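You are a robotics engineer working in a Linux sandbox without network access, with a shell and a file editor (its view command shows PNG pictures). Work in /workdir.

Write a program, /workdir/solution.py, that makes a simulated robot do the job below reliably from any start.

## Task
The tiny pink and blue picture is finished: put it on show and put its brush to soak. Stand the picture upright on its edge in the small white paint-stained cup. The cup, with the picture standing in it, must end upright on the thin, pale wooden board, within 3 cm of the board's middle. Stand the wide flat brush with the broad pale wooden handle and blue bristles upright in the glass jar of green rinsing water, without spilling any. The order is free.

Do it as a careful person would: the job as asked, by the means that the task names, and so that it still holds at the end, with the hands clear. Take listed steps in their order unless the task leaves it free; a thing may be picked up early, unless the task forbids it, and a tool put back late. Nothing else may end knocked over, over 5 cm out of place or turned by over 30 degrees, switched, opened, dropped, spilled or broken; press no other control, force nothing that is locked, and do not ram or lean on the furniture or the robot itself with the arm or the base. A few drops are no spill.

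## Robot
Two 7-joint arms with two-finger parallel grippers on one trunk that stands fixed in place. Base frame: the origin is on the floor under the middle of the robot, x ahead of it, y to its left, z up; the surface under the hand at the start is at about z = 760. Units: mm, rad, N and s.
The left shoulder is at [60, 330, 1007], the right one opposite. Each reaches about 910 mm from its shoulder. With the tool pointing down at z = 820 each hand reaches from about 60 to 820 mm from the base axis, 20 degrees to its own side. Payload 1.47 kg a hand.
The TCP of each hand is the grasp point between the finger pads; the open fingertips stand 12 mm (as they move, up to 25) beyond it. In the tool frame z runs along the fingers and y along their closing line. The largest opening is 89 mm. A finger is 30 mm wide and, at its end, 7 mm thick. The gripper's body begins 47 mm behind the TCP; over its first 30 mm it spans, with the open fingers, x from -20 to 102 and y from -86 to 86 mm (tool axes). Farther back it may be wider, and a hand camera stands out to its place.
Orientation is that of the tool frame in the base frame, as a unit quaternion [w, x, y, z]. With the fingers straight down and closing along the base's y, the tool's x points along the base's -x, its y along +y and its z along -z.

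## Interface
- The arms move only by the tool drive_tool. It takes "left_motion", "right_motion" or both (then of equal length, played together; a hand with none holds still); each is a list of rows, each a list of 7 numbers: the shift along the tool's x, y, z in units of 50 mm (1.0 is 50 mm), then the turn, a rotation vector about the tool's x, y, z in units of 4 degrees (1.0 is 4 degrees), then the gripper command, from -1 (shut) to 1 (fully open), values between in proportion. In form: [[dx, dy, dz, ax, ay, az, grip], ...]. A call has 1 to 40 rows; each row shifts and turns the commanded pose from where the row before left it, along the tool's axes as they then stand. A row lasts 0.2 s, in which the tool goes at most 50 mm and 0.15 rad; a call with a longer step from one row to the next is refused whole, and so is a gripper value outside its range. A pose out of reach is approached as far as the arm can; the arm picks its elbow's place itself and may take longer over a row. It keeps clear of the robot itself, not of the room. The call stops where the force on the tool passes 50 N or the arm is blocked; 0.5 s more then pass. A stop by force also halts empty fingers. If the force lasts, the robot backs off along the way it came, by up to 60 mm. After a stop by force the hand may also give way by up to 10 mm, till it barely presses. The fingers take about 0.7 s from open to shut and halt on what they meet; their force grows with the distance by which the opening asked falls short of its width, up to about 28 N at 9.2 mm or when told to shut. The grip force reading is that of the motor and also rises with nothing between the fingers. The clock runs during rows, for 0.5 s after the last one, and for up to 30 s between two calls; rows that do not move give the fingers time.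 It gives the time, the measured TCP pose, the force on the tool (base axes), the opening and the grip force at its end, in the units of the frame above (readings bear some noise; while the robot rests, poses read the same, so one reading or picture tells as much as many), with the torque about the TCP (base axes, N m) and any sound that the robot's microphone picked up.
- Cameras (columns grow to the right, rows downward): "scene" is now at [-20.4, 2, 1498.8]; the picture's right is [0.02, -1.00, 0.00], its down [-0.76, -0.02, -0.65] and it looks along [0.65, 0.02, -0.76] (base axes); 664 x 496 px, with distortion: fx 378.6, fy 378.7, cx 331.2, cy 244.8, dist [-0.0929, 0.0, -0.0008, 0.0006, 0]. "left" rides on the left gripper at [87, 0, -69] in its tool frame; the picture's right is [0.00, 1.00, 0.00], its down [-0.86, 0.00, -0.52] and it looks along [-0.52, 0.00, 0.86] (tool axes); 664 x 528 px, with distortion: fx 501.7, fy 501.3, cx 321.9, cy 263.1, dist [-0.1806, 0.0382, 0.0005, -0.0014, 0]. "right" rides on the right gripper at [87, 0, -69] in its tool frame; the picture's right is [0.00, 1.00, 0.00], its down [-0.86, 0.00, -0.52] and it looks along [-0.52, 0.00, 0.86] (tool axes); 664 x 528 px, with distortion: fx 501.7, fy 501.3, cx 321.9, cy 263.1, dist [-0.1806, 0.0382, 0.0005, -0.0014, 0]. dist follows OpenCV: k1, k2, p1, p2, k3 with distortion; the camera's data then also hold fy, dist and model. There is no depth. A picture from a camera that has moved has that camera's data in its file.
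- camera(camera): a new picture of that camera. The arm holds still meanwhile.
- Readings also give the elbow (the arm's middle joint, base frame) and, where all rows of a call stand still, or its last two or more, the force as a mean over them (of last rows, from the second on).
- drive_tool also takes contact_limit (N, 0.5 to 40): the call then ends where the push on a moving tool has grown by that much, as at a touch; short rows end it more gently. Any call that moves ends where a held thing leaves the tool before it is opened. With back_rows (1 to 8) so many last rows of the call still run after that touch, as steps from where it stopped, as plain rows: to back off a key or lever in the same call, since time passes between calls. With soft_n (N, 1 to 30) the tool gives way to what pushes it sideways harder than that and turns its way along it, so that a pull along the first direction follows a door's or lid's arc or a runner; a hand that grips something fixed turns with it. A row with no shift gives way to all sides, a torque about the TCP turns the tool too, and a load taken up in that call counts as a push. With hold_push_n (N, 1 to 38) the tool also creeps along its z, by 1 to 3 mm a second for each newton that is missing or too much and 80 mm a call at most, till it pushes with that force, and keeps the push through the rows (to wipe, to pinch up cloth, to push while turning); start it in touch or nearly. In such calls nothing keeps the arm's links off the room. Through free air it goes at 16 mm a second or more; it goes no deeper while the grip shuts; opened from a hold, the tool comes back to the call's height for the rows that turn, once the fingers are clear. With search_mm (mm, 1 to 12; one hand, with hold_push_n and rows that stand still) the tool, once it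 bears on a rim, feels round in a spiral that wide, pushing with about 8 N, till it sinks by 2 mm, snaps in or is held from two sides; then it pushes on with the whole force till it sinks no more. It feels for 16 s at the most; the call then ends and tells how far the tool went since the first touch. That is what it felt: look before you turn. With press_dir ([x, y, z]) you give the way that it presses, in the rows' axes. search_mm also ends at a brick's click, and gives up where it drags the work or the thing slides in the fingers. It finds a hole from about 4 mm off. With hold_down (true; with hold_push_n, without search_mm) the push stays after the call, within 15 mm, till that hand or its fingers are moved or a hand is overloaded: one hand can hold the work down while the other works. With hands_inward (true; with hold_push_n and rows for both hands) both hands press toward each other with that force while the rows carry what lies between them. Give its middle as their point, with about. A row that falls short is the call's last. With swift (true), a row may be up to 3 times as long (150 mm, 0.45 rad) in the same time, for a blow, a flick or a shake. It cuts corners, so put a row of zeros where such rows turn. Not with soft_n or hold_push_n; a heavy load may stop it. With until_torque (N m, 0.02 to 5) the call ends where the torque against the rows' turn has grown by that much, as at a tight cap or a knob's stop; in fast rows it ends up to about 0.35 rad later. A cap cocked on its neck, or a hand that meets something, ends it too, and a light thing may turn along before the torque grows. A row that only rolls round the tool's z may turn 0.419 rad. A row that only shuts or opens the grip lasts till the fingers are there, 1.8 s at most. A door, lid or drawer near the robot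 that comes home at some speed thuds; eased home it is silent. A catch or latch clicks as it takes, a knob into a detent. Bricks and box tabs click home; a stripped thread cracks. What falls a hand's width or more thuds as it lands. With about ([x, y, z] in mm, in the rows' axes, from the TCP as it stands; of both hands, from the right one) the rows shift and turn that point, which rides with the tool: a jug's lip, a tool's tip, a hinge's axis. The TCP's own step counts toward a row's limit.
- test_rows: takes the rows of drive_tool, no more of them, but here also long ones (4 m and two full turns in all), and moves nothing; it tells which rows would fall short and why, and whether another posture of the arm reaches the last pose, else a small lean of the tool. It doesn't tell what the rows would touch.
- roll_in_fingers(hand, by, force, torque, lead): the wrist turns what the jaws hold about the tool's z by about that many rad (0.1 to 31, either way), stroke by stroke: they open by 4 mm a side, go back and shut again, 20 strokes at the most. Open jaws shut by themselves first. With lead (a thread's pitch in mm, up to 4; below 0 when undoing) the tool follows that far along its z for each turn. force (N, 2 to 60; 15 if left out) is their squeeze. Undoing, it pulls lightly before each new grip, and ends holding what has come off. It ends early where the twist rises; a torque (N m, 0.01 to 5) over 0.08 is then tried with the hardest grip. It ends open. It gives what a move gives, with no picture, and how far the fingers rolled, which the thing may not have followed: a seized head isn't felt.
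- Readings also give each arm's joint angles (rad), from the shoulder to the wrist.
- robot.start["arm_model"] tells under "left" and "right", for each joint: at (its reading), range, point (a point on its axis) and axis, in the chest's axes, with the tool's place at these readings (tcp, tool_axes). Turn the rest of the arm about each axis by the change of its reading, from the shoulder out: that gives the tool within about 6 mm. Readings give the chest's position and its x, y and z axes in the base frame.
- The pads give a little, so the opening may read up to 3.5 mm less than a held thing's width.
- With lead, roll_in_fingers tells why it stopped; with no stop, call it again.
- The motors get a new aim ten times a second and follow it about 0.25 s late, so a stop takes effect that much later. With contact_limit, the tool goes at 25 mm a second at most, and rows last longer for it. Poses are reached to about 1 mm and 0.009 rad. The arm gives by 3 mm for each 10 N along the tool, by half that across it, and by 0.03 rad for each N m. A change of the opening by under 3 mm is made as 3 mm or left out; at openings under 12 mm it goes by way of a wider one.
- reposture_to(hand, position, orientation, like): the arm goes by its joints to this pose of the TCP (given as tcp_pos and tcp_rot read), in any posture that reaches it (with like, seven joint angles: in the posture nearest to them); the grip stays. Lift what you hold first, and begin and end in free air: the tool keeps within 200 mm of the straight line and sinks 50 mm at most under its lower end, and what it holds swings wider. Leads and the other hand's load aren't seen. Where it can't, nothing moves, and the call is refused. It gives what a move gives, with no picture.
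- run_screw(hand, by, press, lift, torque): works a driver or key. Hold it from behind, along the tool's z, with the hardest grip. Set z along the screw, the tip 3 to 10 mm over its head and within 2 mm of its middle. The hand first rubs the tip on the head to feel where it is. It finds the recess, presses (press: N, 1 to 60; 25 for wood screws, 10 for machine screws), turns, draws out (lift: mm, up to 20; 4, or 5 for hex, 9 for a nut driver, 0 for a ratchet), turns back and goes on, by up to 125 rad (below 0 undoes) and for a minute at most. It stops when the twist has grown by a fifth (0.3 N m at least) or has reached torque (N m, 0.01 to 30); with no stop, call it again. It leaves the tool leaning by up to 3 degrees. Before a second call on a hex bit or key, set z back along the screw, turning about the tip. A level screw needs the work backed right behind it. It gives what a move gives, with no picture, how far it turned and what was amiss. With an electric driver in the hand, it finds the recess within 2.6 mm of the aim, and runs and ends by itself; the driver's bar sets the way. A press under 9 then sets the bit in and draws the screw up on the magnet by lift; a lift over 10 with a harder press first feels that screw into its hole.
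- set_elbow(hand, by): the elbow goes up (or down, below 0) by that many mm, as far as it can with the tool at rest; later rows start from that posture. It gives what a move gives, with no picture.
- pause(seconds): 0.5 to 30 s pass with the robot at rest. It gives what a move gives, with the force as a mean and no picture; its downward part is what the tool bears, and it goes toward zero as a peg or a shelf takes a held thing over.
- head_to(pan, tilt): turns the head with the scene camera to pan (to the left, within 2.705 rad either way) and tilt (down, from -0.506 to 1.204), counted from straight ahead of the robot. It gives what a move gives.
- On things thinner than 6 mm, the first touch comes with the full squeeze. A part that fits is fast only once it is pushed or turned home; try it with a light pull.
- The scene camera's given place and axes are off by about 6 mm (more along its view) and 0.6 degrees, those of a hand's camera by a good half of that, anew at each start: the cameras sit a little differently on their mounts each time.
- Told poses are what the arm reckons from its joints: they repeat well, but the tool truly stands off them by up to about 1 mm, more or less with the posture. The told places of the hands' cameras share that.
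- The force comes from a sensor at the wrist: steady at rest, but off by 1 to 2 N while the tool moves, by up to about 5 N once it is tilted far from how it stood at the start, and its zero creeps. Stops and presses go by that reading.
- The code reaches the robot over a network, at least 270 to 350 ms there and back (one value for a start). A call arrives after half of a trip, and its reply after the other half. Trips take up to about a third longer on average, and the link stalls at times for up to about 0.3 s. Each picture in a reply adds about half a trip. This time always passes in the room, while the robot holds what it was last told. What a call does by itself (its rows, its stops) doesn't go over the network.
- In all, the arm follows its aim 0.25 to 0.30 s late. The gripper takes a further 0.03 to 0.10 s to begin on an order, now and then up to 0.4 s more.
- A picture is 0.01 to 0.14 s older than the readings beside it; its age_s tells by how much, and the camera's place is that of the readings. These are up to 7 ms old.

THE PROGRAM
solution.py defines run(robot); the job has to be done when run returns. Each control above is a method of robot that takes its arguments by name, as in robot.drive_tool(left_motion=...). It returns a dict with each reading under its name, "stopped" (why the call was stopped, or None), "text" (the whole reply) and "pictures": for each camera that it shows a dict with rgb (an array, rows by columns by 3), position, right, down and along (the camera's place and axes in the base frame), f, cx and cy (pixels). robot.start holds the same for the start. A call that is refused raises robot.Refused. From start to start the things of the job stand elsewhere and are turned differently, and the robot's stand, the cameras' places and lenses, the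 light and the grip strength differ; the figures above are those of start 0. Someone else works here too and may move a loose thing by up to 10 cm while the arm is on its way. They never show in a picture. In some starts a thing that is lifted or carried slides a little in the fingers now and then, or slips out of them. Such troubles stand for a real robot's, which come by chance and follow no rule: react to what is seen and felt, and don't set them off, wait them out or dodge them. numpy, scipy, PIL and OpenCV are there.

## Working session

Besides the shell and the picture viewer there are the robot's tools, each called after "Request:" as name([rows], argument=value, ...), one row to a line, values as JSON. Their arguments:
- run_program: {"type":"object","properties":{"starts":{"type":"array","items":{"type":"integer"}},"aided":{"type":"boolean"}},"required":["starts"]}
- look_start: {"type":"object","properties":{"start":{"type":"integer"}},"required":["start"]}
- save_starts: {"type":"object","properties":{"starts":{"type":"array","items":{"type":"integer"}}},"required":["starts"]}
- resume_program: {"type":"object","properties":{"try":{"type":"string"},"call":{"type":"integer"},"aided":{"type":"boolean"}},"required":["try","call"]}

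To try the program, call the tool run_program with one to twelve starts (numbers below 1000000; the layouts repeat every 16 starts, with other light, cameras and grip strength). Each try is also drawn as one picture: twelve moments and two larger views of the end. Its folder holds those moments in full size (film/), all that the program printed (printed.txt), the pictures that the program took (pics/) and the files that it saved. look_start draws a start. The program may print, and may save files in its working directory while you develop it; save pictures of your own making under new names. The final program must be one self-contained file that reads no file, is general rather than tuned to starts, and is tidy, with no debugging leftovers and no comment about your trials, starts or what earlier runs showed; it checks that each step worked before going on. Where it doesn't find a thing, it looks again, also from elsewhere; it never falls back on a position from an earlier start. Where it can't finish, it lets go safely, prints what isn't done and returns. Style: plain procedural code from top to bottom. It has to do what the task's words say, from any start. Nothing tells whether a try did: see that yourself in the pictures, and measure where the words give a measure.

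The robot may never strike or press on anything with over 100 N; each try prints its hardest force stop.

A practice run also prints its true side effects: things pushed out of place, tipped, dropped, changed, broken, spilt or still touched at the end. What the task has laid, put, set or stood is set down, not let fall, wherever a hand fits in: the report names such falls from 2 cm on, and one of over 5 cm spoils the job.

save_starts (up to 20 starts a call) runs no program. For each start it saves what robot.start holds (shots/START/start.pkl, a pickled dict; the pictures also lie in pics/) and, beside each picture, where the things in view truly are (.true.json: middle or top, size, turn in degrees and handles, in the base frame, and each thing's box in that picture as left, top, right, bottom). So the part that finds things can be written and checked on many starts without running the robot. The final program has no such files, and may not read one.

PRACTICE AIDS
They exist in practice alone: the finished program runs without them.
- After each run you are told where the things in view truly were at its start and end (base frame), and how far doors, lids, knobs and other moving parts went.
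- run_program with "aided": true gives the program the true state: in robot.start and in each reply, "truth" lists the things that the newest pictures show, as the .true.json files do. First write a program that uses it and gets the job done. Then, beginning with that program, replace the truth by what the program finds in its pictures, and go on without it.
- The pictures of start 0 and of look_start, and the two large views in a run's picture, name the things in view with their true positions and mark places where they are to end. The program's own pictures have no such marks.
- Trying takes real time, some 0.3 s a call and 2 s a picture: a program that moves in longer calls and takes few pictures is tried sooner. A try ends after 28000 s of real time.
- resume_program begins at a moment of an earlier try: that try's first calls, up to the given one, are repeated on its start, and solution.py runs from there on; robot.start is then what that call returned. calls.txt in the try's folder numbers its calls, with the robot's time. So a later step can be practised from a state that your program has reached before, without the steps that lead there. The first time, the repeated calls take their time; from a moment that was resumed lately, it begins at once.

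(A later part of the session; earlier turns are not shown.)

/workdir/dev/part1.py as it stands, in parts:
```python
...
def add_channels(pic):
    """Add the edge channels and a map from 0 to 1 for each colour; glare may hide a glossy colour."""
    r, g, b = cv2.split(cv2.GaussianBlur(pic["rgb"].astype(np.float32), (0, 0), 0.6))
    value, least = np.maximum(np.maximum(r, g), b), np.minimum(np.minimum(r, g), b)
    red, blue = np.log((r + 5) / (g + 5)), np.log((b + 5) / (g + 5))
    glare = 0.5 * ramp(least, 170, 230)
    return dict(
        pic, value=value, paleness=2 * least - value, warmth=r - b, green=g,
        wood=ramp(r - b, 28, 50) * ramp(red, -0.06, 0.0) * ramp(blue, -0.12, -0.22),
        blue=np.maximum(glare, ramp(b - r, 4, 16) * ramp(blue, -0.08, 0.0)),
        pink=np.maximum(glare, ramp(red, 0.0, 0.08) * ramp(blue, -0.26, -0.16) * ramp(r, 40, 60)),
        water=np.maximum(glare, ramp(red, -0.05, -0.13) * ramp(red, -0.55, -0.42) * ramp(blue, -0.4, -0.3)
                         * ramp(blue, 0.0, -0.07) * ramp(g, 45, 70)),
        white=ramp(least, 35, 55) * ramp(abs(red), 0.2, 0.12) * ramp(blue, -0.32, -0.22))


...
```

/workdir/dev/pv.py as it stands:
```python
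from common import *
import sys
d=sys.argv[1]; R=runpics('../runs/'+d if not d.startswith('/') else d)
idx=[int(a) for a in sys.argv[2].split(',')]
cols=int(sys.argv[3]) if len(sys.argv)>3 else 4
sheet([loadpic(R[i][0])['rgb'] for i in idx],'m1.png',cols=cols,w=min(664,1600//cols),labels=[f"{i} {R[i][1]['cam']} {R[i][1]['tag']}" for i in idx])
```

```bash
cd /workdir/dev; cat variants.txt; cat ev4.py; cat summ.py; cat kin.py | head -60; ls /workdir /workdir/tries 2>/dev/null | head -60
```

```text
{'jar':[{}, {'stiff':4}, {'stiff':4,'bridge':5}, {'stiff':4,'bridge':8}],
 'tile':[{}, {'stiff':4}, {'stiff':4,'wall':(4,1),'size':(68,40)}, {'stiff':4,'wall':(4,1)}]}
from common import *
import part1 as V, sys, re, copy, collections
from scipy.spatial.transform import Rotation
from multiprocessing import Pool
cv2.setNumThreads(1)
BASE=copy.deepcopy(V.LOOKS)
VAR=eval(open('variants.txt').read())
def one(d):
    out=[]
    m=[l for l in open(d+'/log.txt') if l.strip().startswith('calibrate')]
    sh=eval(m[-1][m[-1].index('{'):],{'array':np.array})
    for i,(f,l) in enumerate(runpics(d)):
        if l['cam']=='scene' or 'calibrate' in l['tag'] or l['cam'] not in sh or i>70: continue
        pic=loadpic(f); w,x,y,z=l['tcp'][1]; R=Rotation.from_quat([x,y,z,w]).as_matrix()
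        pic['position']=pic['position']+R@sh[l['cam']]; pic=V.add_channels(pic)
        for k,t in l['truth'].items():
            if t.get('tilt',0)>5 or t['foot_top_z'][0]>771 or k not in VAR: continue
            c=np.array([*t['centre'][:2],t['foot_top_z'][0]+V.LOOKS[k]['top']])
            loc=R.T@(c-l['tcp'][0])
            if np.hypot(*loc[:2])>60: continue
            for vi,v in enumerate(VAR[k]):
                V.LOOKS[k]={**BASE[k],**v}; pic['stiff']=v.get('stiff')
                p,s=V.find(pic,k,c,40)
                out.append((k,vi,l['tag'].split('/')[-1]+('_b' if 'lower' in l['tag'] else '')+('_c' if 'move_cup' in l['tag'] else ''),s,99 if p is None else np.hypot(*(p[:2]-c[:2])),f"{d.split('/')[-1].replace('_start','/')}:{i}"))
    return out
ds=sorted(sum([glob.glob('../runs/'+a+'*') for a in sys.argv[1:]],[]))
R=sum(Pool(2).map(one,ds),[])
S=collections.defaultdict(list)
for k,vi,tag,s,e,n in R: S[(k,tag,vi)].append((s,e,n))
for key in sorted(S):
    v=S[key]; s=sorted(v); e=sorted(v,key=lambda a:-a[1])
    print(key,len(v),'score med %.2f min %.2f %s'%(np.median([a[0] for a in v]),s[0][0],s[0][2]),'| err med %.1f max'%np.median([a[1] for a in v]),[(round(float(a[1]),1),a[2]) for a in e[:2]])
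import sys,re,glob,collections,numpy as np
S=collections.defaultdict(list)
for d in sorted(sum([glob.glob('/workdir/runs/'+a+'*') for a in sys.argv[1:] if a[0]!='-'],[])):
    L=open(d+'/log.txt').read().split('\n'); tag='';ev=[];n=0;pic=0;sh=[]
    for l in L:
        m=re.match(r'(\d+)   PIC (\d+) (\w+) (.*)',l)
        if m: tag=('scene ' if m[3]=='scene' else '')+'/'.join(m[4].split('/')[-2:]); pic=m[2]; n=m[1]
        m=re.match(r' +find (\w+) score ([\d.]+) (None|\[.*?\])( err \[(.*)\])?',l)
        if m:
            e=np.array(eval('['+m[5]+']')) if m[5] else None
            true=e is not None and np.hypot(*e[:2])<20
            S[(tag,m[1],'true' if true else ('false' if e is not None else '?'))].append((float(m[2]),d.split('/')[-1]+':'+pic,np.hypot(*e[:2]) if true else 0))
        if l.startswith('!!') or 'Error' in l: ev.append(f'[{n}/p{pic}] '+l[3:75])
        m=re.match(r' +share (\w+) (.*)',l)
        if m: sh.append(m[1][0]+m[2])
    print(d.split('/')[-1],'|',' '.join(sh),'|','; '.join(ev).replace('Setback: ','').replace('Done: the picture stands in the cup on the board, and the brush in the j','DONE'))
if '-s' in sys.argv:
  for k in sorted(S):
    v=sorted(S[k]); s=[x[0] for x in v]
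    if k[2]=='false': print(k,len(v),'max',[(x[0],x[1]) for x in v[-2:]])
    else: print(k,len(v),'med %.2f'%np.median(s),'min',[(x[0],x[1]) for x in v[:2]],'maxerr %.1f'%max(x[2] for x in v))
import pickle,numpy as np
from scipy.spatial.transform import Rotation as Rot
st=pickle.load(open('/workdir/shots/0/start.pkl','rb'))
M=st['arm_model']; CH=np.array(st['chest position'])
def fk(h,q):
    m=M[h]; R=np.eye(3); t=np.zeros(3); pts=[]; axs=[]
    for i in range(7):
        p=np.array(m['point'][i]); a=np.array(m['axis'][i]); a=a/np.linalg.norm(a)
        pts.append(R@p+t+CH); axs.append(R@a)
        Ri=Rot.from_rotvec(a*(q[i]-m['at'][i])).as_matrix()
        t=R@(p-Ri@p)+t; R=R@Ri
    return R@np.array(m['tcp'])+t+CH, R@np.array(m['tool_axes']).T, np.array(pts), np.array(axs)
def ik(h,p,R,q0,it=200):
    q=np.array(q0,float); rg=np.array(M[h]['range'])
    for _ in range(it):
        P,Q,pts,axs=fk(h,q)
        e=np.r_[(p-P)/300,Rot.from_matrix(R@Q.T).as_rotvec()]
        if np.linalg.norm(e)<1e-4: break
        J=np.vstack([np.cross(axs,P-pts).T/300,axs.T])
        dq=J.T@np.linalg.solve(J@J.T+1e-3*np.eye(6),e)
        q=np.clip(q+dq*min(1,0.2/np.abs(dq).max()),rg[:,0],rg[:,1])
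    return q,np.linalg.norm(e)
def frame(x,z):
    x=np.array(x,float);z=np.array(z,float);z/=np.linalg.norm(z);x-=z*(x@z);x/=np.linalg.norm(x)
    return np.column_stack([x,np.cross(z,x),z])
if __name__=='__main__':
    np.set_printoptions(precision=2,suppress=True)
    s=2**-.5
    for X in (300,350,420):
      for h,sg in (('right',1),('left',-1)):
        z=(0,sg*s,-s)
        for nm,x in (('cam low',(0,-sg*s,-s)),('cam up',(0,sg*s,s)),('cam far',(1,0,0)),('cam near',(-1,0,0))):
            best=None
            for q7 in (-2.5,0,2.5):
                q0=np.array(M[h]['at']); q0[6]=q7
                q,e=ik(h,np.array([X,-sg*20,900.]),frame(x,z),q0)
                c=e*100+abs(q[4])+abs(q[2])
                if best is None or c<best[0]: best=(c,q,e)
            _,q,e=best
            print(X,h,nm,q,round(e,3),'elbow',fk(h,q)[2][3].round(),'wrist',fk(h,q)[2][5].round())
/workdir:
dev
pics
runs
shots
solution.py
start0
```

```bash
cd /workdir/dev; sed -i 's/pic, value=value, paleness=2 \* least - value, warmth=r - b, green=g,/pic, value=value, paleness=2 * least - value, warmth=r - b, green=g, bch=b, cool=2*b-g, cool2=1.5*b-0.5*r,/' part1.py
cat > variants.txt <<'E'
{'tile':[{'stiff':4}, {'stiff':4,'edge':'bch'}, {'stiff':4,'edge':'cool'}, {'stiff':4,'edge':'cool2'}],
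 'board':[{}, {'stiff':4}], 'cup':[{}, {'stiff':4}], 'brush':[{}, {'stiff':4}]}
E
time python ev4.py 009 010 2>&1 | cut -c1-170
```

```text
('board', 'close_look', 0) 55 score med 0.33 min 0.21 009/0:36 | err med 1.1 max [(2.3, '010/11:13'), (2.0, '010/11:12')]
('board', 'close_look', 1) 55 score med 0.33 min 0.21 009/0:36 | err med 1.0 max [(2.0, '010/2:16'), (1.7, '010/2:17')]
('board', 'close_look_b', 0) 10 score med 0.32 min 0.22 010/11:20 | err med 1.0 max [(2.1, '010/11:20'), (1.8, '010/3:17')]
('board', 'close_look_b', 1) 10 score med 0.31 min 0.21 010/11:20 | err med 1.0 max [(2.4, '010/11:20'), (1.6, '010/3:17')]
('board', 'close_look_c', 0) 16 score med 0.99 min 0.26 010/5:70 | err med 1.6 max [(3.3, '010/11:7'), (2.6, '010/5:69')]
('board', 'close_look_c', 1) 16 score med 0.87 min 0.26 010/5:70 | err med 1.3 max [(2.7, '010/5:69'), (2.2, '010/5:67')]
('board', 'confirm_b', 0) 20 score med 0.29 min 0.21 010/11:22 | err med 1.0 max [(1.7, '010/3:19'), (1.7, '009/7:27')]
('board', 'confirm_b', 1) 20 score med 0.29 min 0.21 010/11:22 | err med 0.9 max [(1.7, '010/11:21'), (1.7, '009/7:27')]
('board', 'confirm_c', 0) 11 score med 0.35 min 0.20 010/14:10 | err med 1.2 max [(4.7, '010/11:10'), (4.1, '010/4:18')]
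('board', 'confirm_c', 1) 11 score med 0.29 min 0.19 010/14:10 | err med 1.2 max [(4.2, '010/4:18'), (4.2, '010/11:10')]
('board', 'seek', 0) 8 score med 0.41 min 0.39 009/7:57 | err med 1.1 max [(1.3, '009/7:48'), (1.2, '009/7:18')]
('board', 'seek', 1) 8 score med 0.41 min 0.39 009/7:57 | err med 0.9 max [(1.1, '009/7:18'), (1.1, '009/7:48')]
('board', 'stands_inside', 0) 26 score med 0.33 min 0.25 009/0:43 | err med 0.9 max [(2.2, '010/11:24'), (2.0, '009/7:64')]
('board', 'stands_inside', 1) 26 score med 0.33 min 0.23 009/0:43 | err med 0.9 max [(1.7, '009/7:64'), (1.6, '009/7:36')]
('brush', 'close_look', 0) 11 score med 1.00 min 1.00 010/5:43 | err med 0.9 max [(1.9, '009/0:27'), (1.8, '010/14:28')]
('brush', 'close_look', 1) 11 score med 1.00 min 1.00 010/2:27 | err med 0.9 max [(1.7, '010/6:26'), (1.4, '010/4:34')]
('brush', 'confirm', 0) 11 score med 1.00 min 0.78 010/1:30 | err med 1.2 max [(2.3, '010/1:30'), (1.7, '010/11:27')]
('brush', 'confirm', 1) 11 score med 1.00 min 0.76 010/1:30 | err med 0.9 max [(1.6, '010/4:35'), (1.4, '010/1:30')]
('cup', 'close_look', 0) 56 score med 0.68 min 0.37 009/7:49 | err med 1.0 max [(2.6, '010/1:16'), (2.3, '010/1:38')]
('cup', 'close_look', 1) 56 score med 0.66 min 0.37 009/7:49 | err med 0.7 max [(1.9, '009/0:38'), (1.8, '009/0:37')]
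('cup', 'close_look_b', 0) 10 score med 0.67 min 0.36 009/7:25 | err med 0.9 max [(1.9, '010/5:32'), (1.8, '010/11:20')]
('cup', 'close_look_b', 1) 10 score med 0.67 min 0.36 009/7:25 | err med 1.0 max [(2.5, '010/11:20'), (1.8, '009/0:17')]
('cup', 'close_look_c', 0) 16 score med 0.80 min 0.48 010/5:8 | err med 1.3 max [(3.2, '010/2:12'), (3.1, '010/6:11')]
('cup', 'close_look_c', 1) 16 score med 0.80 min 0.51 010/5:8 | err med 0.7 max [(1.9, '010/4:16'), (1.7, '010/1:11')]
('cup', 'confirm_b', 0) 20 score med 0.58 min 0.31 010/6:22 | err med 1.2 max [(2.5, '010/6:22'), (1.8, '010/5:34')]
('cup', 'confirm_b', 1) 20 score med 0.57 min 0.31 009/7:27 | err med 1.2 max [(1.9, '010/11:21'), (1.7, '010/11:22')]
('cup', 'confirm_c', 0) 11 score med 0.77 min 0.47 010/5:9 | err med 1.3 max [(2.7, '010/6:12'), (2.4, '010/2:13')]
('cup', 'confirm_c', 1) 11 score med 0.77 min 0.53 010/5:9 | err med 1.5 max [(2.0, '010/4:17'), (1.8, '010/6:12')]
('cup', 'seek', 0) 9 score med 0.70 min 0.61 009/0:40 | err med 0.6 max [(2.9, '009/0:35'), (2.6, '009/0:21')]
('cup', 'seek', 1) 9 score med 0.69 min 0.63 009/0:21 | err med 0.5 max [(1.5, '009/0:35'), (1.4, '009/0:21')]
('cup', 'stands_inside', 0) 26 score med 0.67 min 0.54 010/6:24 | err med 1.1 max [(2.8, '009/0:25'), (2.2, '009/0:23')]
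('cup', 'stands_inside', 1) 26 score med 0.67 min 0.47 010/6:37 | err med 0.9 max [(2.0, '009/0:23'), (2.0, '009/0:42')]
('tile', 'close_look', 0) 14 score med 0.74 min 0.26 010/14:20 | err med 1.1 max [(2.7, '010/4:23'), (2.4, '010/4:26')]
('tile', 'close_look', 1) 14 score med 0.74 min 0.36 010/14:20 | err med 1.1 max [(2.8, '010/4:23'), (2.4, '010/14:20')]
('tile', 'close_look', 2) 14 score med 0.77 min 0.38 010/14:20 | err med 1.1 max [(2.5, '010/4:23'), (2.3, '010/4:26')]
('tile', 'close_look', 3) 14 score med 0.73 min 0.30 010/14:20 | err med 1.1 max [(2.6, '010/4:23'), (2.4, '010/4:26')]
('tile', 'confirm', 0) 13 score med 0.63 min 0.31 010/6:19 | err med 1.4 max [(5.0, '010/1:19'), (3.3, '010/4:24')]
('tile', 'confirm', 1) 13 score med 0.68 min 0.31 010/14:21 | err med 1.4 max [(4.9, '010/1:19'), (3.2, '010/4:24')]
('tile', 'confirm', 2) 13 score med 0.59 min 0.29 010/14:21 | err med 1.3 max [(4.8, '010/1:19'), (2.7, '010/4:24')]
('tile', 'confirm', 3) 13 score med 0.66 min 0.25 010/14:21 | err med 1.3 max [(4.9, '010/1:19'), (2.7, '010/4:24')]
('tile', 'seek', 0) 1 score med 0.93 min 0.93 010/5:28 | err med 0.4 max [(0.4, '010/5:28')]
('tile', 'seek', 1) 1 score med 0.93 min 0.93 010/5:28 | err med 0.4 max [(0.4, '010/5:28')]
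('tile', 'seek', 2) 1 score med 0.90 min 0.90 010/5:28 | err med 0.4 max [(0.4, '010/5:28')]
('tile', 'seek', 3) 1 score med 0.87 min 0.87 010/5:28 | err med 0.4 max [(0.4, '010/5:28')]
real	0m16.974s
user	0m31.893s
sys	0m0.518s
```

```bash
cd /workdir/dev; cat > variants.txt <<'E'
{'board':[{'stiff':4}, {'stiff':4,'patches':[("wood", (-54, 54), (29, 35))]}],
 'jar':[{'stiff':4}, {'stiff':4,'size':(77,)}, {'stiff':4,'size':(75,)}, {'stiff':4,'size':(81,)}]}
E
time python ev4.py 009 010 2>&1 | cut -c1-170; cat common.py; head -c 1500 ../shots/0/pics/000_scene.true.json; ls ../shots/0 ../shots/0/pics
```

```text
('board', 'close_look', 0) 55 score med 0.33 min 0.21 009/0:36 | err med 1.0 max [(2.0, '010/2:16'), (1.7, '010/2:17')]
('board', 'close_look', 1) 55 score med 0.38 min 0.21 009/0:36 | err med 1.0 max [(2.0, '010/2:16'), (1.7, '010/2:17')]
('board', 'close_look_b', 0) 10 score med 0.31 min 0.21 010/11:20 | err med 1.0 max [(2.4, '010/11:20'), (1.6, '010/3:17')]
('board', 'close_look_b', 1) 10 score med 0.38 min 0.26 010/11:20 | err med 1.0 max [(2.4, '010/11:20'), (1.6, '010/3:17')]
('board', 'close_look_c', 0) 16 score med 0.87 min 0.26 010/5:70 | err med 1.3 max [(2.7, '010/5:69'), (2.2, '010/5:67')]
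('board', 'close_look_c', 1) 16 score med 0.87 min 0.32 010/5:69 | err med 1.3 max [(2.7, '010/5:69'), (2.2, '010/5:67')]
('board', 'confirm_b', 0) 20 score med 0.29 min 0.21 010/11:22 | err med 0.9 max [(1.7, '010/11:21'), (1.7, '009/7:27')]
('board', 'confirm_b', 1) 20 score med 0.35 min 0.24 010/11:22 | err med 0.9 max [(1.7, '010/11:21'), (1.7, '009/7:27')]
('board', 'confirm_c', 0) 11 score med 0.29 min 0.19 010/14:10 | err med 1.2 max [(4.2, '010/4:18'), (4.2, '010/11:10')]
('board', 'confirm_c', 1) 11 score med 0.30 min 0.22 010/14:10 | err med 1.2 max [(4.2, '010/4:18'), (4.2, '010/11:10')]
('board', 'seek', 0) 8 score med 0.41 min 0.39 009/7:57 | err med 0.9 max [(1.1, '009/7:18'), (1.1, '009/7:48')]
('board', 'seek', 1) 8 score med 0.48 min 0.47 009/0:35 | err med 0.9 max [(1.1, '009/7:18'), (1.1, '009/7:48')]
('board', 'stands_inside', 0) 26 score med 0.33 min 0.23 009/0:43 | err med 0.9 max [(1.7, '009/7:64'), (1.6, '009/7:36')]
('board', 'stands_inside', 1) 26 score med 0.39 min 0.27 009/0:43 | err med 0.9 max [(1.8, '009/7:64'), (1.6, '009/7:36')]
('jar', 'close_look_b', 0) 14 score med 0.54 min 0.43 010/5:40 | err med 1.7 max [(2.6, '010/3:25'), (2.0, '010/6:28')]
('jar', 'close_look_b', 1) 14 score med 0.41 min 0.14 009/0:29 | err med 1.7 max [(25.8, '009/0:29'), (2.3, '009/7:40')]
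('jar', 'close_look_b', 2) 14 score med 0.20 min 0.11 010/2:29 | err med 0.9 max [(16.2, '009/0:29'), (3.5, '010/5:58')]
('jar', 'close_look_b', 3) 14 score med 0.31 min 0.22 010/14:30 | err med 2.2 max [(3.3, '010/3:25'), (3.1, '010/2:29')]
('jar', 'confirm_b', 0) 23 score med 0.50 min 0.39 010/5:59 | err med 1.6 max [(2.7, '010/2:31'), (2.7, '010/6:30')]
('jar', 'confirm_b', 1) 23 score med 0.36 min 0.20 010/11:29 | err med 1.0 max [(19.2, '010/11:29'), (16.7, '010/4:37')]
('jar', 'confirm_b', 2) 23 score med 0.31 min 0.10 010/6:30 | err med 1.1 max [(5.2, '010/6:30'), (3.1, '010/11:29')]
('jar', 'confirm_b', 3) 23 score med 0.29 min 0.16 010/1:33 | err med 3.2 max [(21.0, '010/14:31'), (20.7, '010/4:38')]
('jar', 'seek', 0) 1 score med 0.24 min 0.24 010/4:7 | err med 1.9 max [(1.9, '010/4:7')]
('jar', 'seek', 1) 1 score med 0.30 min 0.30 010/4:7 | err med 0.9 max [(0.9, '010/4:7')]
('jar', 'seek', 2) 1 score med 0.34 min 0.34 010/4:7 | err med 1.2 max [(1.2, '010/4:7')]
('jar', 'seek', 3) 1 score med 0.21 min 0.21 010/4:7 | err med 10.0 max [(10.0, '010/4:7')]
('jar', 'stands_inside', 0) 24 score med 0.33 min 0.11 010/6:32 | err med 1.2 max [(26.4, '010/11:32'), (11.0, '010/6:32')]
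('jar', 'stands_inside', 1) 24 score med 0.16 min 0.12 010/2:33 | err med 2.8 max [(26.1, '010/11:32'), (19.4, '009/0:45')]
('jar', 'stands_inside', 2) 24 score med 0.16 min 0.09 010/14:34 | err med 4.1 max [(26.1, '009/7:67'), (23.8, '010/4:48')]
('jar', 'stands_inside', 3) 24 score med 0.40 min 0.11 010/6:32 | err med 1.3 max [(18.0, '010/6:32'), (5.4, '010/6:39')]
import json,pickle,numpy as np,cv2
def project(pic,P):
    P=np.asarray(P,float); d=P-np.asarray(pic['position'])
    z=d@np.asarray(pic['along']); x=d@np.asarray(pic['right'])/z; y=d@np.asarray(pic['down'])/z
    k1,k2,p1,p2,k3=pic['dist']; r2=x*x+y*y; g=1+r2*(k1+r2*(k2+r2*k3))
    u=x*g+2*p1*x*y+p2*(r2+2*x*x); v=y*g+p1*(r2+2*y*y)+2*p2*x*y
    return np.stack([pic['f']*u+pic['cx'],pic['fy']*v+pic['cy']],-1)
def rect(pic,c,z,half,res,yaw=0):
    n=int(half/res); a=(np.arange(-n,n+1))*res
    U,V=np.meshgrid(a,-a); cs,sn=np.cos(yaw),np.sin(yaw)
    P=np.stack([c[0]+U*cs-V*sn,c[1]+U*sn+V*cs,np.full_like(U,z)],-1)
    uv=project(pic,P).astype(np.float32)
    return cv2.remap(pic['rgb'],uv[...,0],uv[...,1],cv2.INTER_CUBIC)
def shot(s):
    st=pickle.load(open(f'/workdir/shots/{s}/start.pkl','rb'))
    T={}
    for c in ['scene','left','right']:
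        for t in json.load(open(f'/workdir/shots/{s}/pics/000_{c}.true.json'))['things']: T[t['name']]=t
    return st,T
def grid(im,res,step=10):
    im=im.copy(); n=im.shape[0]//2
    for k in range(-20,21):
        p=int(round(n+k*step/res))
        for j in range(-20,21):
            q=int(round(n+j*step/res))
            if 0<=p<im.shape[0] and 0<=q<im.shape[0]: cv2.circle(im,(p,q),1,(255,0,0),-1)
    return im
def save(name,rgb): cv2.imwrite(name,cv2.cvtColor(rgb,cv2.COLOR_RGB2BGR))
def loadpic(path):
    p=json.load(open(path[:-4]+'.json'))
    for k in ('position','right','down','along','dist'): p[k]=np.array(p[k],float)
    p['rgb']=cv2.cvtColor(cv2.imread(path),cv2.COLOR_BGR2RGB)
    return p
def plane(pic,o,u,v,hu,hv,res):
    U,V=np.meshgrid(np.arange(-hu,hu+res/2,res),np.arange(-hv,hv+res/2,res))
    P=np.array(o,float)+U[...,None]*np.array(u,float)+V[...,None]*np.array(v,float)
    uv=project(pic,P).astype(np.float32)
    return cv2.remap(pic['rgb'],uv[...,0],uv[...,1],cv2.INTER_CUBIC)
import glob,os
def runpics(d):
    L=json.load(open(d+'/log.json')); fs=[f for f in sorted(glob.glob(d+'/pics/*.png')) if not os.path.basename(f).startswith('000_')]
    fs.sort(key=lambda f:int(os.path.basename(f).split('_')[0]))
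    assert len(fs)==len(L),(len(fs),len(L))
    return list(zip(fs,L))
def sheet(ims,out,cols=4,w=332,labels=None):
    h=int(w*528/664); W=np.zeros((h*((len(ims)+cols-1)//cols),w*cols,3),np.uint8)
    for i,im in enumerate(ims):
        s=min(w/im.shape[1],h/im.shape[0]); im=cv2.resize(im,None,fx=s,fy=s,interpolation=cv2.INTER_AREA)[:h,:w]
        if labels: cv2.putText(im,labels[i],(3,12),0,0.4,(255,255,0),1)
        W[(i//cols)*h:(i//cols)*h+im.shape[0],(i%cols)*w:(i%cols)*w+im.shape[1]]=im
    save(out,W)
NAMES={'tile':'acrylic picture tile','cup':'white mixing cup','board':'birch plaque','brush':'flat wash brush','jar':'rinsing jar'}
def tpose(k,t): return np.array([*t['centre'][:2],np.radians(t.get('yaw',0)-(53.15 if k=='tile' else 0))])
{"time_s": 0.0, "things": [{"name": "acrylic picture tile", "centre": [385.0, 21.0, 762.0], "size": [73.0, 79.0, 4.0], "yaw": -163.0, "tilt": 0, "foot_top_z": [760.0, 764.0], "box": [316, 308, 349, 341]}, {"name": "white mixing cup", "centre": [533.0, 79.0, 790.0], "size": [64.0, 62.0, 60.0], "yaw": -37.0, "tilt": 0, "foot_top_z": [760.0, 820.0], "box": [296, 244, 323, 278]}, {"name": "birch plaque", "centre": [403.0, 150.0, 764.0], "size": [120.0, 80.0, 9.0], "yaw": -84.0, "tilt": 0, "foot_top_z": [760.0, 769.0], "box": [246, 297, 302, 334]}, {"name": "flat wash brush", "centre": [509.0, -88.0, 763.0], "size": [148.0, 16.0, 6.0], "yaw": -78.0, "tilt": 0, "foot_top_z": [760.0, 766.0], "box": [349, 271, 410, 286]}, {"name": "rinsing jar", "centre": [653.0, 124.0, 812.0], "size": [82.0, 82.0, 105.0], "yaw": 60.0, "tilt": 0, "foot_top_z": [760.0, 865.0], "box": [277, 194, 311, 244]}, {"name": "frosted mixing slab", "centre": [370.0, 330.0, 763.0], "size": [150.0, 110.0, 6.0], "yaw": -95.0, "tilt": 0, "foot_top_z": [760.0, 766.0], "box":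 [151, 301, 232, 354]}, {"name": "sponge", "centre": [520.0, 380.0, 776.0], "corners": [[569.0, 402.0, 763.0], [481.0, 417.0, 763.0], [471.0, 358.0, 777.0], [559.0, 343.0, 789.0]], "top_z": 792.0, "box": [165, 248, 207, 289]}, {"name": "slate bottle cap", "centre": [662.0, -234.0, 857.0], "size": [20.0, 20.0, 15.0], "yaw": -110.0, "tilt": 0, "foot_top_z": [849.0, 864.0], "box": [434, 201, 443, 210]}, {"name": "green yarn loop", "centre": [535.0, -../shots/0:
pics
start.pkl

../shots/0/pics:
000_left.json
000_left.png
000_left.true.json
000_right.json
000_right.png
000_right.true.json
000_scene.json
000_scene.png
000_scene.true.json
real	0m17.885s
user	0m30.831s
sys	0m1.485s
```

```bash
cd /workdir/dev; python pv.py 010_start4 7,37,38,48 2; cp m1.png m2.png; cat rv.py | head -30
```

```text
from common import *
import part1 as V, sys
from scipy.spatial.transform import Rotation
ims=[];labs=[]
for a in sys.argv[1:]:
    k,r,i=a.replace('/','_start').split(':'); d='../runs/'+r; f,l=runpics(d)[int(i)]
    pic=loadpic(f)
    if l['cam']!='scene':
        m=[x for x in open(d+'/log.txt') if x.strip().startswith('calibrate')]
        sh=eval(m[-1][m[-1].index('{'):],{'array':np.array})
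        w,x,y,z=l['tcp'][1]; R=Rotation.from_quat([x,y,z,w]).as_matrix(); pic['position']=pic['position']+R@sh[l['cam']]
    t=l['truth'][k]; im=rect(pic,t['centre'],t['foot_top_z'][0]+V.LOOKS[k]['top'],60,0.3)
    pts,n=V.outline(k); pts=pts@V.spin(tpose(k,t)[2]).T
    for p in pts: cv2.circle(im,(int(200+p[0]/0.3),int(200-p[1]/0.3)),1,(255,0,0),-1)
    ims.append(im); labs.append(a)
sheet(ims,'m1.png',cols=4,w=450,labels=labs)
```

View /workdir/dev/m2.png

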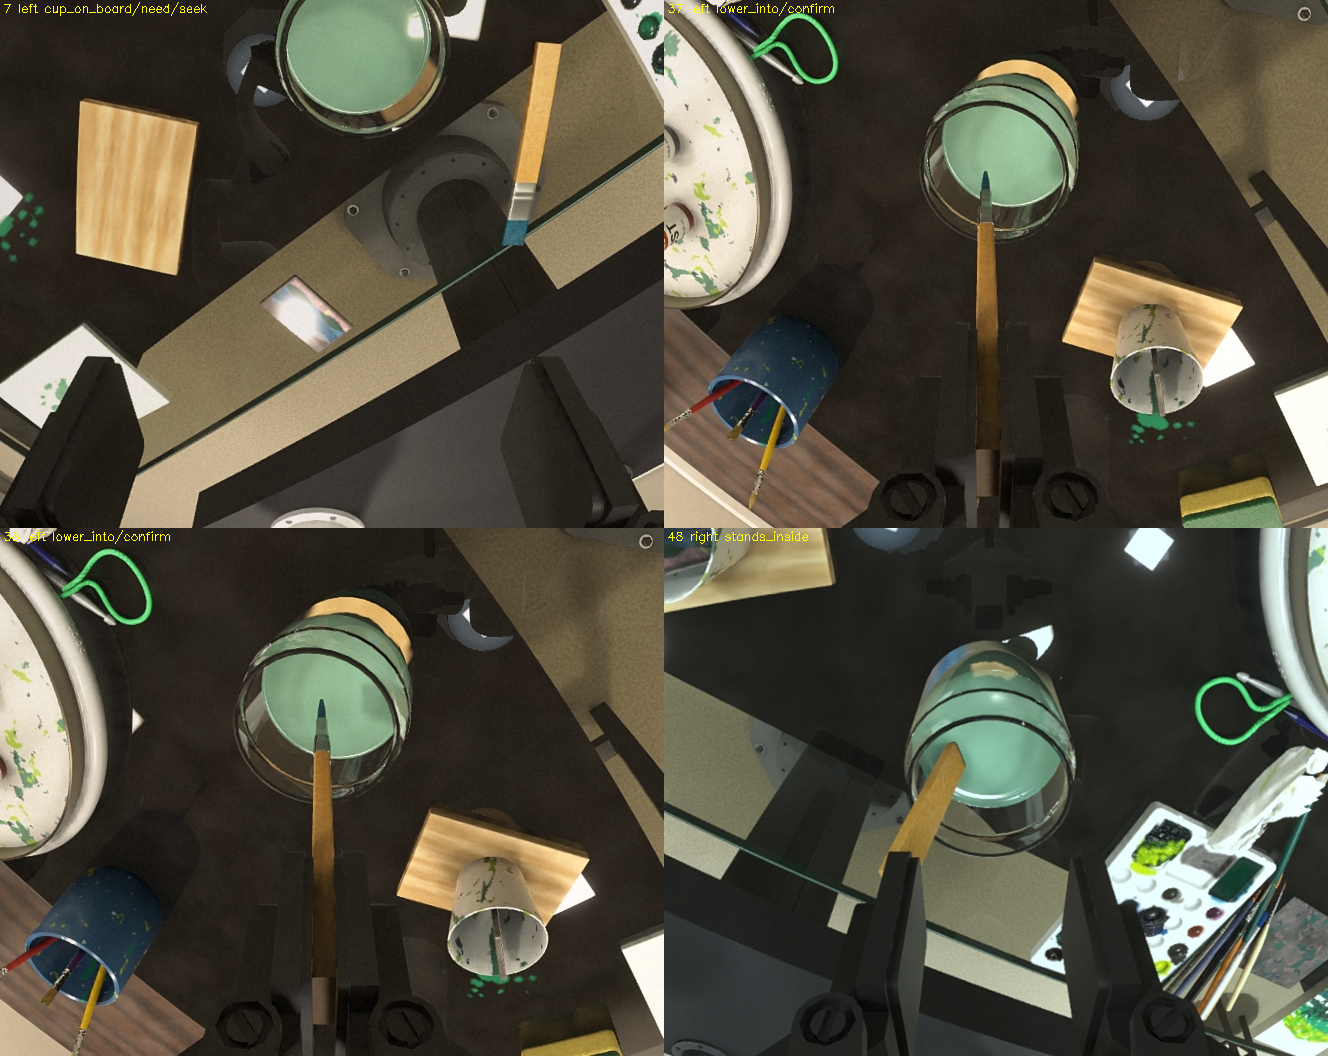

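```bash
cd /workdir/dev; cat > variants.txt <<'E'
{'jar':[{'stiff':4}, {'stiff':4,'bridge':5}, {'stiff':4,'size':(76,),'wall':(52,1.05)}, {'stiff':4,'size':(76,),'wall':(8,1.05)}, {'stiff':4,'size':(76,),'wall':(4,1.07)}, {'stiff':40,'size':(76,),'wall':(4,1.07),'bridge':4},{'stiff':40}]}
E
time python ev4.py 009 010 2>&1 | cut -c1-170; python rv.py jar:010/4:7 jar:010/4:37 jar:010/4:48 jar:010/11:32 jar:010/6:32 jar:009/0:29 jar:010/5:40 jar:010/14:31
```

```text
('jar', 'close_look_b', 0) 14 score med 0.54 min 0.43 010/5:40 | err med 1.7 max [(2.6, '010/3:25'), (2.0, '010/6:28')]
('jar', 'close_look_b', 1) 14 score med 0.56 min 0.36 010/4:36 | err med 1.7 max [(2.6, '010/3:25'), (2.2, '010/6:28')]
('jar', 'close_look_b', 2) 14 score med 0.45 min 0.20 010/3:25 | err med 0.7 max [(2.1, '010/2:29'), (1.9, '010/11:28')]
('jar', 'close_look_b', 3) 14 score med 0.44 min 0.35 010/5:40 | err med 0.8 max [(3.1, '010/11:28'), (2.1, '009/0:29')]
('jar', 'close_look_b', 4) 14 score med 0.46 min 0.30 010/5:53 | err med 0.7 max [(2.8, '010/11:28'), (2.1, '010/2:29')]
('jar', 'close_look_b', 5) 14 score med 0.42 min 0.28 010/4:36 | err med 0.9 max [(2.7, '010/11:28'), (2.2, '010/2:29')]
('jar', 'close_look_b', 6) 14 score med 0.54 min 0.43 009/0:29 | err med 1.8 max [(2.6, '010/3:25'), (2.0, '010/6:28')]
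('jar', 'confirm_b', 0) 23 score med 0.50 min 0.39 010/5:59 | err med 1.6 max [(2.7, '010/2:31'), (2.7, '010/6:30')]
('jar', 'confirm_b', 1) 23 score med 0.56 min 0.28 010/4:38 | err med 1.6 max [(2.7, '010/2:31'), (2.7, '010/6:30')]
('jar', 'confirm_b', 2) 23 score med 0.47 min 0.21 010/3:27 | err med 0.6 max [(2.0, '010/2:31'), (2.0, '010/11:29')]
('jar', 'confirm_b', 3) 23 score med 0.47 min 0.36 010/4:37 | err med 1.0 max [(2.5, '010/11:29'), (2.2, '010/11:30')]
('jar', 'confirm_b', 4) 23 score med 0.42 min 0.26 010/4:37 | err med 0.9 max [(2.8, '010/2:30'), (2.8, '010/2:31')]
('jar', 'confirm_b', 5) 23 score med 0.44 min 0.26 010/5:54 | err med 1.1 max [(2.9, '010/2:30'), (2.8, '010/2:31')]
('jar', 'confirm_b', 6) 23 score med 0.50 min 0.36 010/4:37 | err med 1.7 max [(2.8, '010/2:31'), (2.6, '010/6:30')]
('jar', 'seek', 0) 1 score med 0.24 min 0.24 010/4:7 | err med 1.9 max [(1.9, '010/4:7')]
('jar', 'seek', 1) 1 score med 0.18 min 0.18 010/4:7 | err med 1.9 max [(1.9, '010/4:7')]
('jar', 'seek', 2) 1 score med 0.31 min 0.31 010/4:7 | err med 0.9 max [(0.9, '010/4:7')]
('jar', 'seek', 3) 1 score med 0.27 min 0.27 010/4:7 | err med 0.9 max [(0.9, '010/4:7')]
('jar', 'seek', 4) 1 score med 0.16 min 0.16 010/4:7 | err med 11.1 max [(11.1, '010/4:7')]
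('jar', 'seek', 5) 1 score med 0.16 min 0.16 010/4:7 | err med 1.9 max [(1.9, '010/4:7')]
('jar', 'seek', 6) 1 score med 0.24 min 0.24 010/4:7 | err med 1.9 max [(1.9, '010/4:7')]
('jar', 'stands_inside', 0) 24 score med 0.33 min 0.11 010/6:32 | err med 1.2 max [(26.4, '010/11:32'), (11.0, '010/6:32')]
('jar', 'stands_inside', 1) 24 score med 0.41 min 0.14 010/6:39 | err med 1.3 max [(12.4, '010/6:32'), (10.1, '010/6:39')]
('jar', 'stands_inside', 2) 24 score med 0.16 min 0.12 009/7:67 | err med 2.8 max [(37.4, '009/0:45'), (30.6, '010/4:40')]
('jar', 'stands_inside', 3) 24 score med 0.34 min 0.10 010/4:48 | err med 2.8 max [(4.1, '009/0:45'), (3.9, '010/14:41')]
('jar', 'stands_inside', 4) 24 score med 0.36 min 0.11 010/4:40 | err med 2.4 max [(3.5, '009/0:45'), (3.5, '010/14:41')]
('jar', 'stands_inside', 5) 24 score med 0.40 min 0.14 010/4:40 | err med 2.5 max [(3.6, '009/0:45'), (3.6, '010/14:41')]
('jar', 'stands_inside', 6) 24 score med 0.32 min 0.10 010/6:39 | err med 1.3 max [(26.4, '010/11:32'), (11.0, '010/6:32')]
real	0m10.050s
user	0m15.314s
sys	0m1.224s
```

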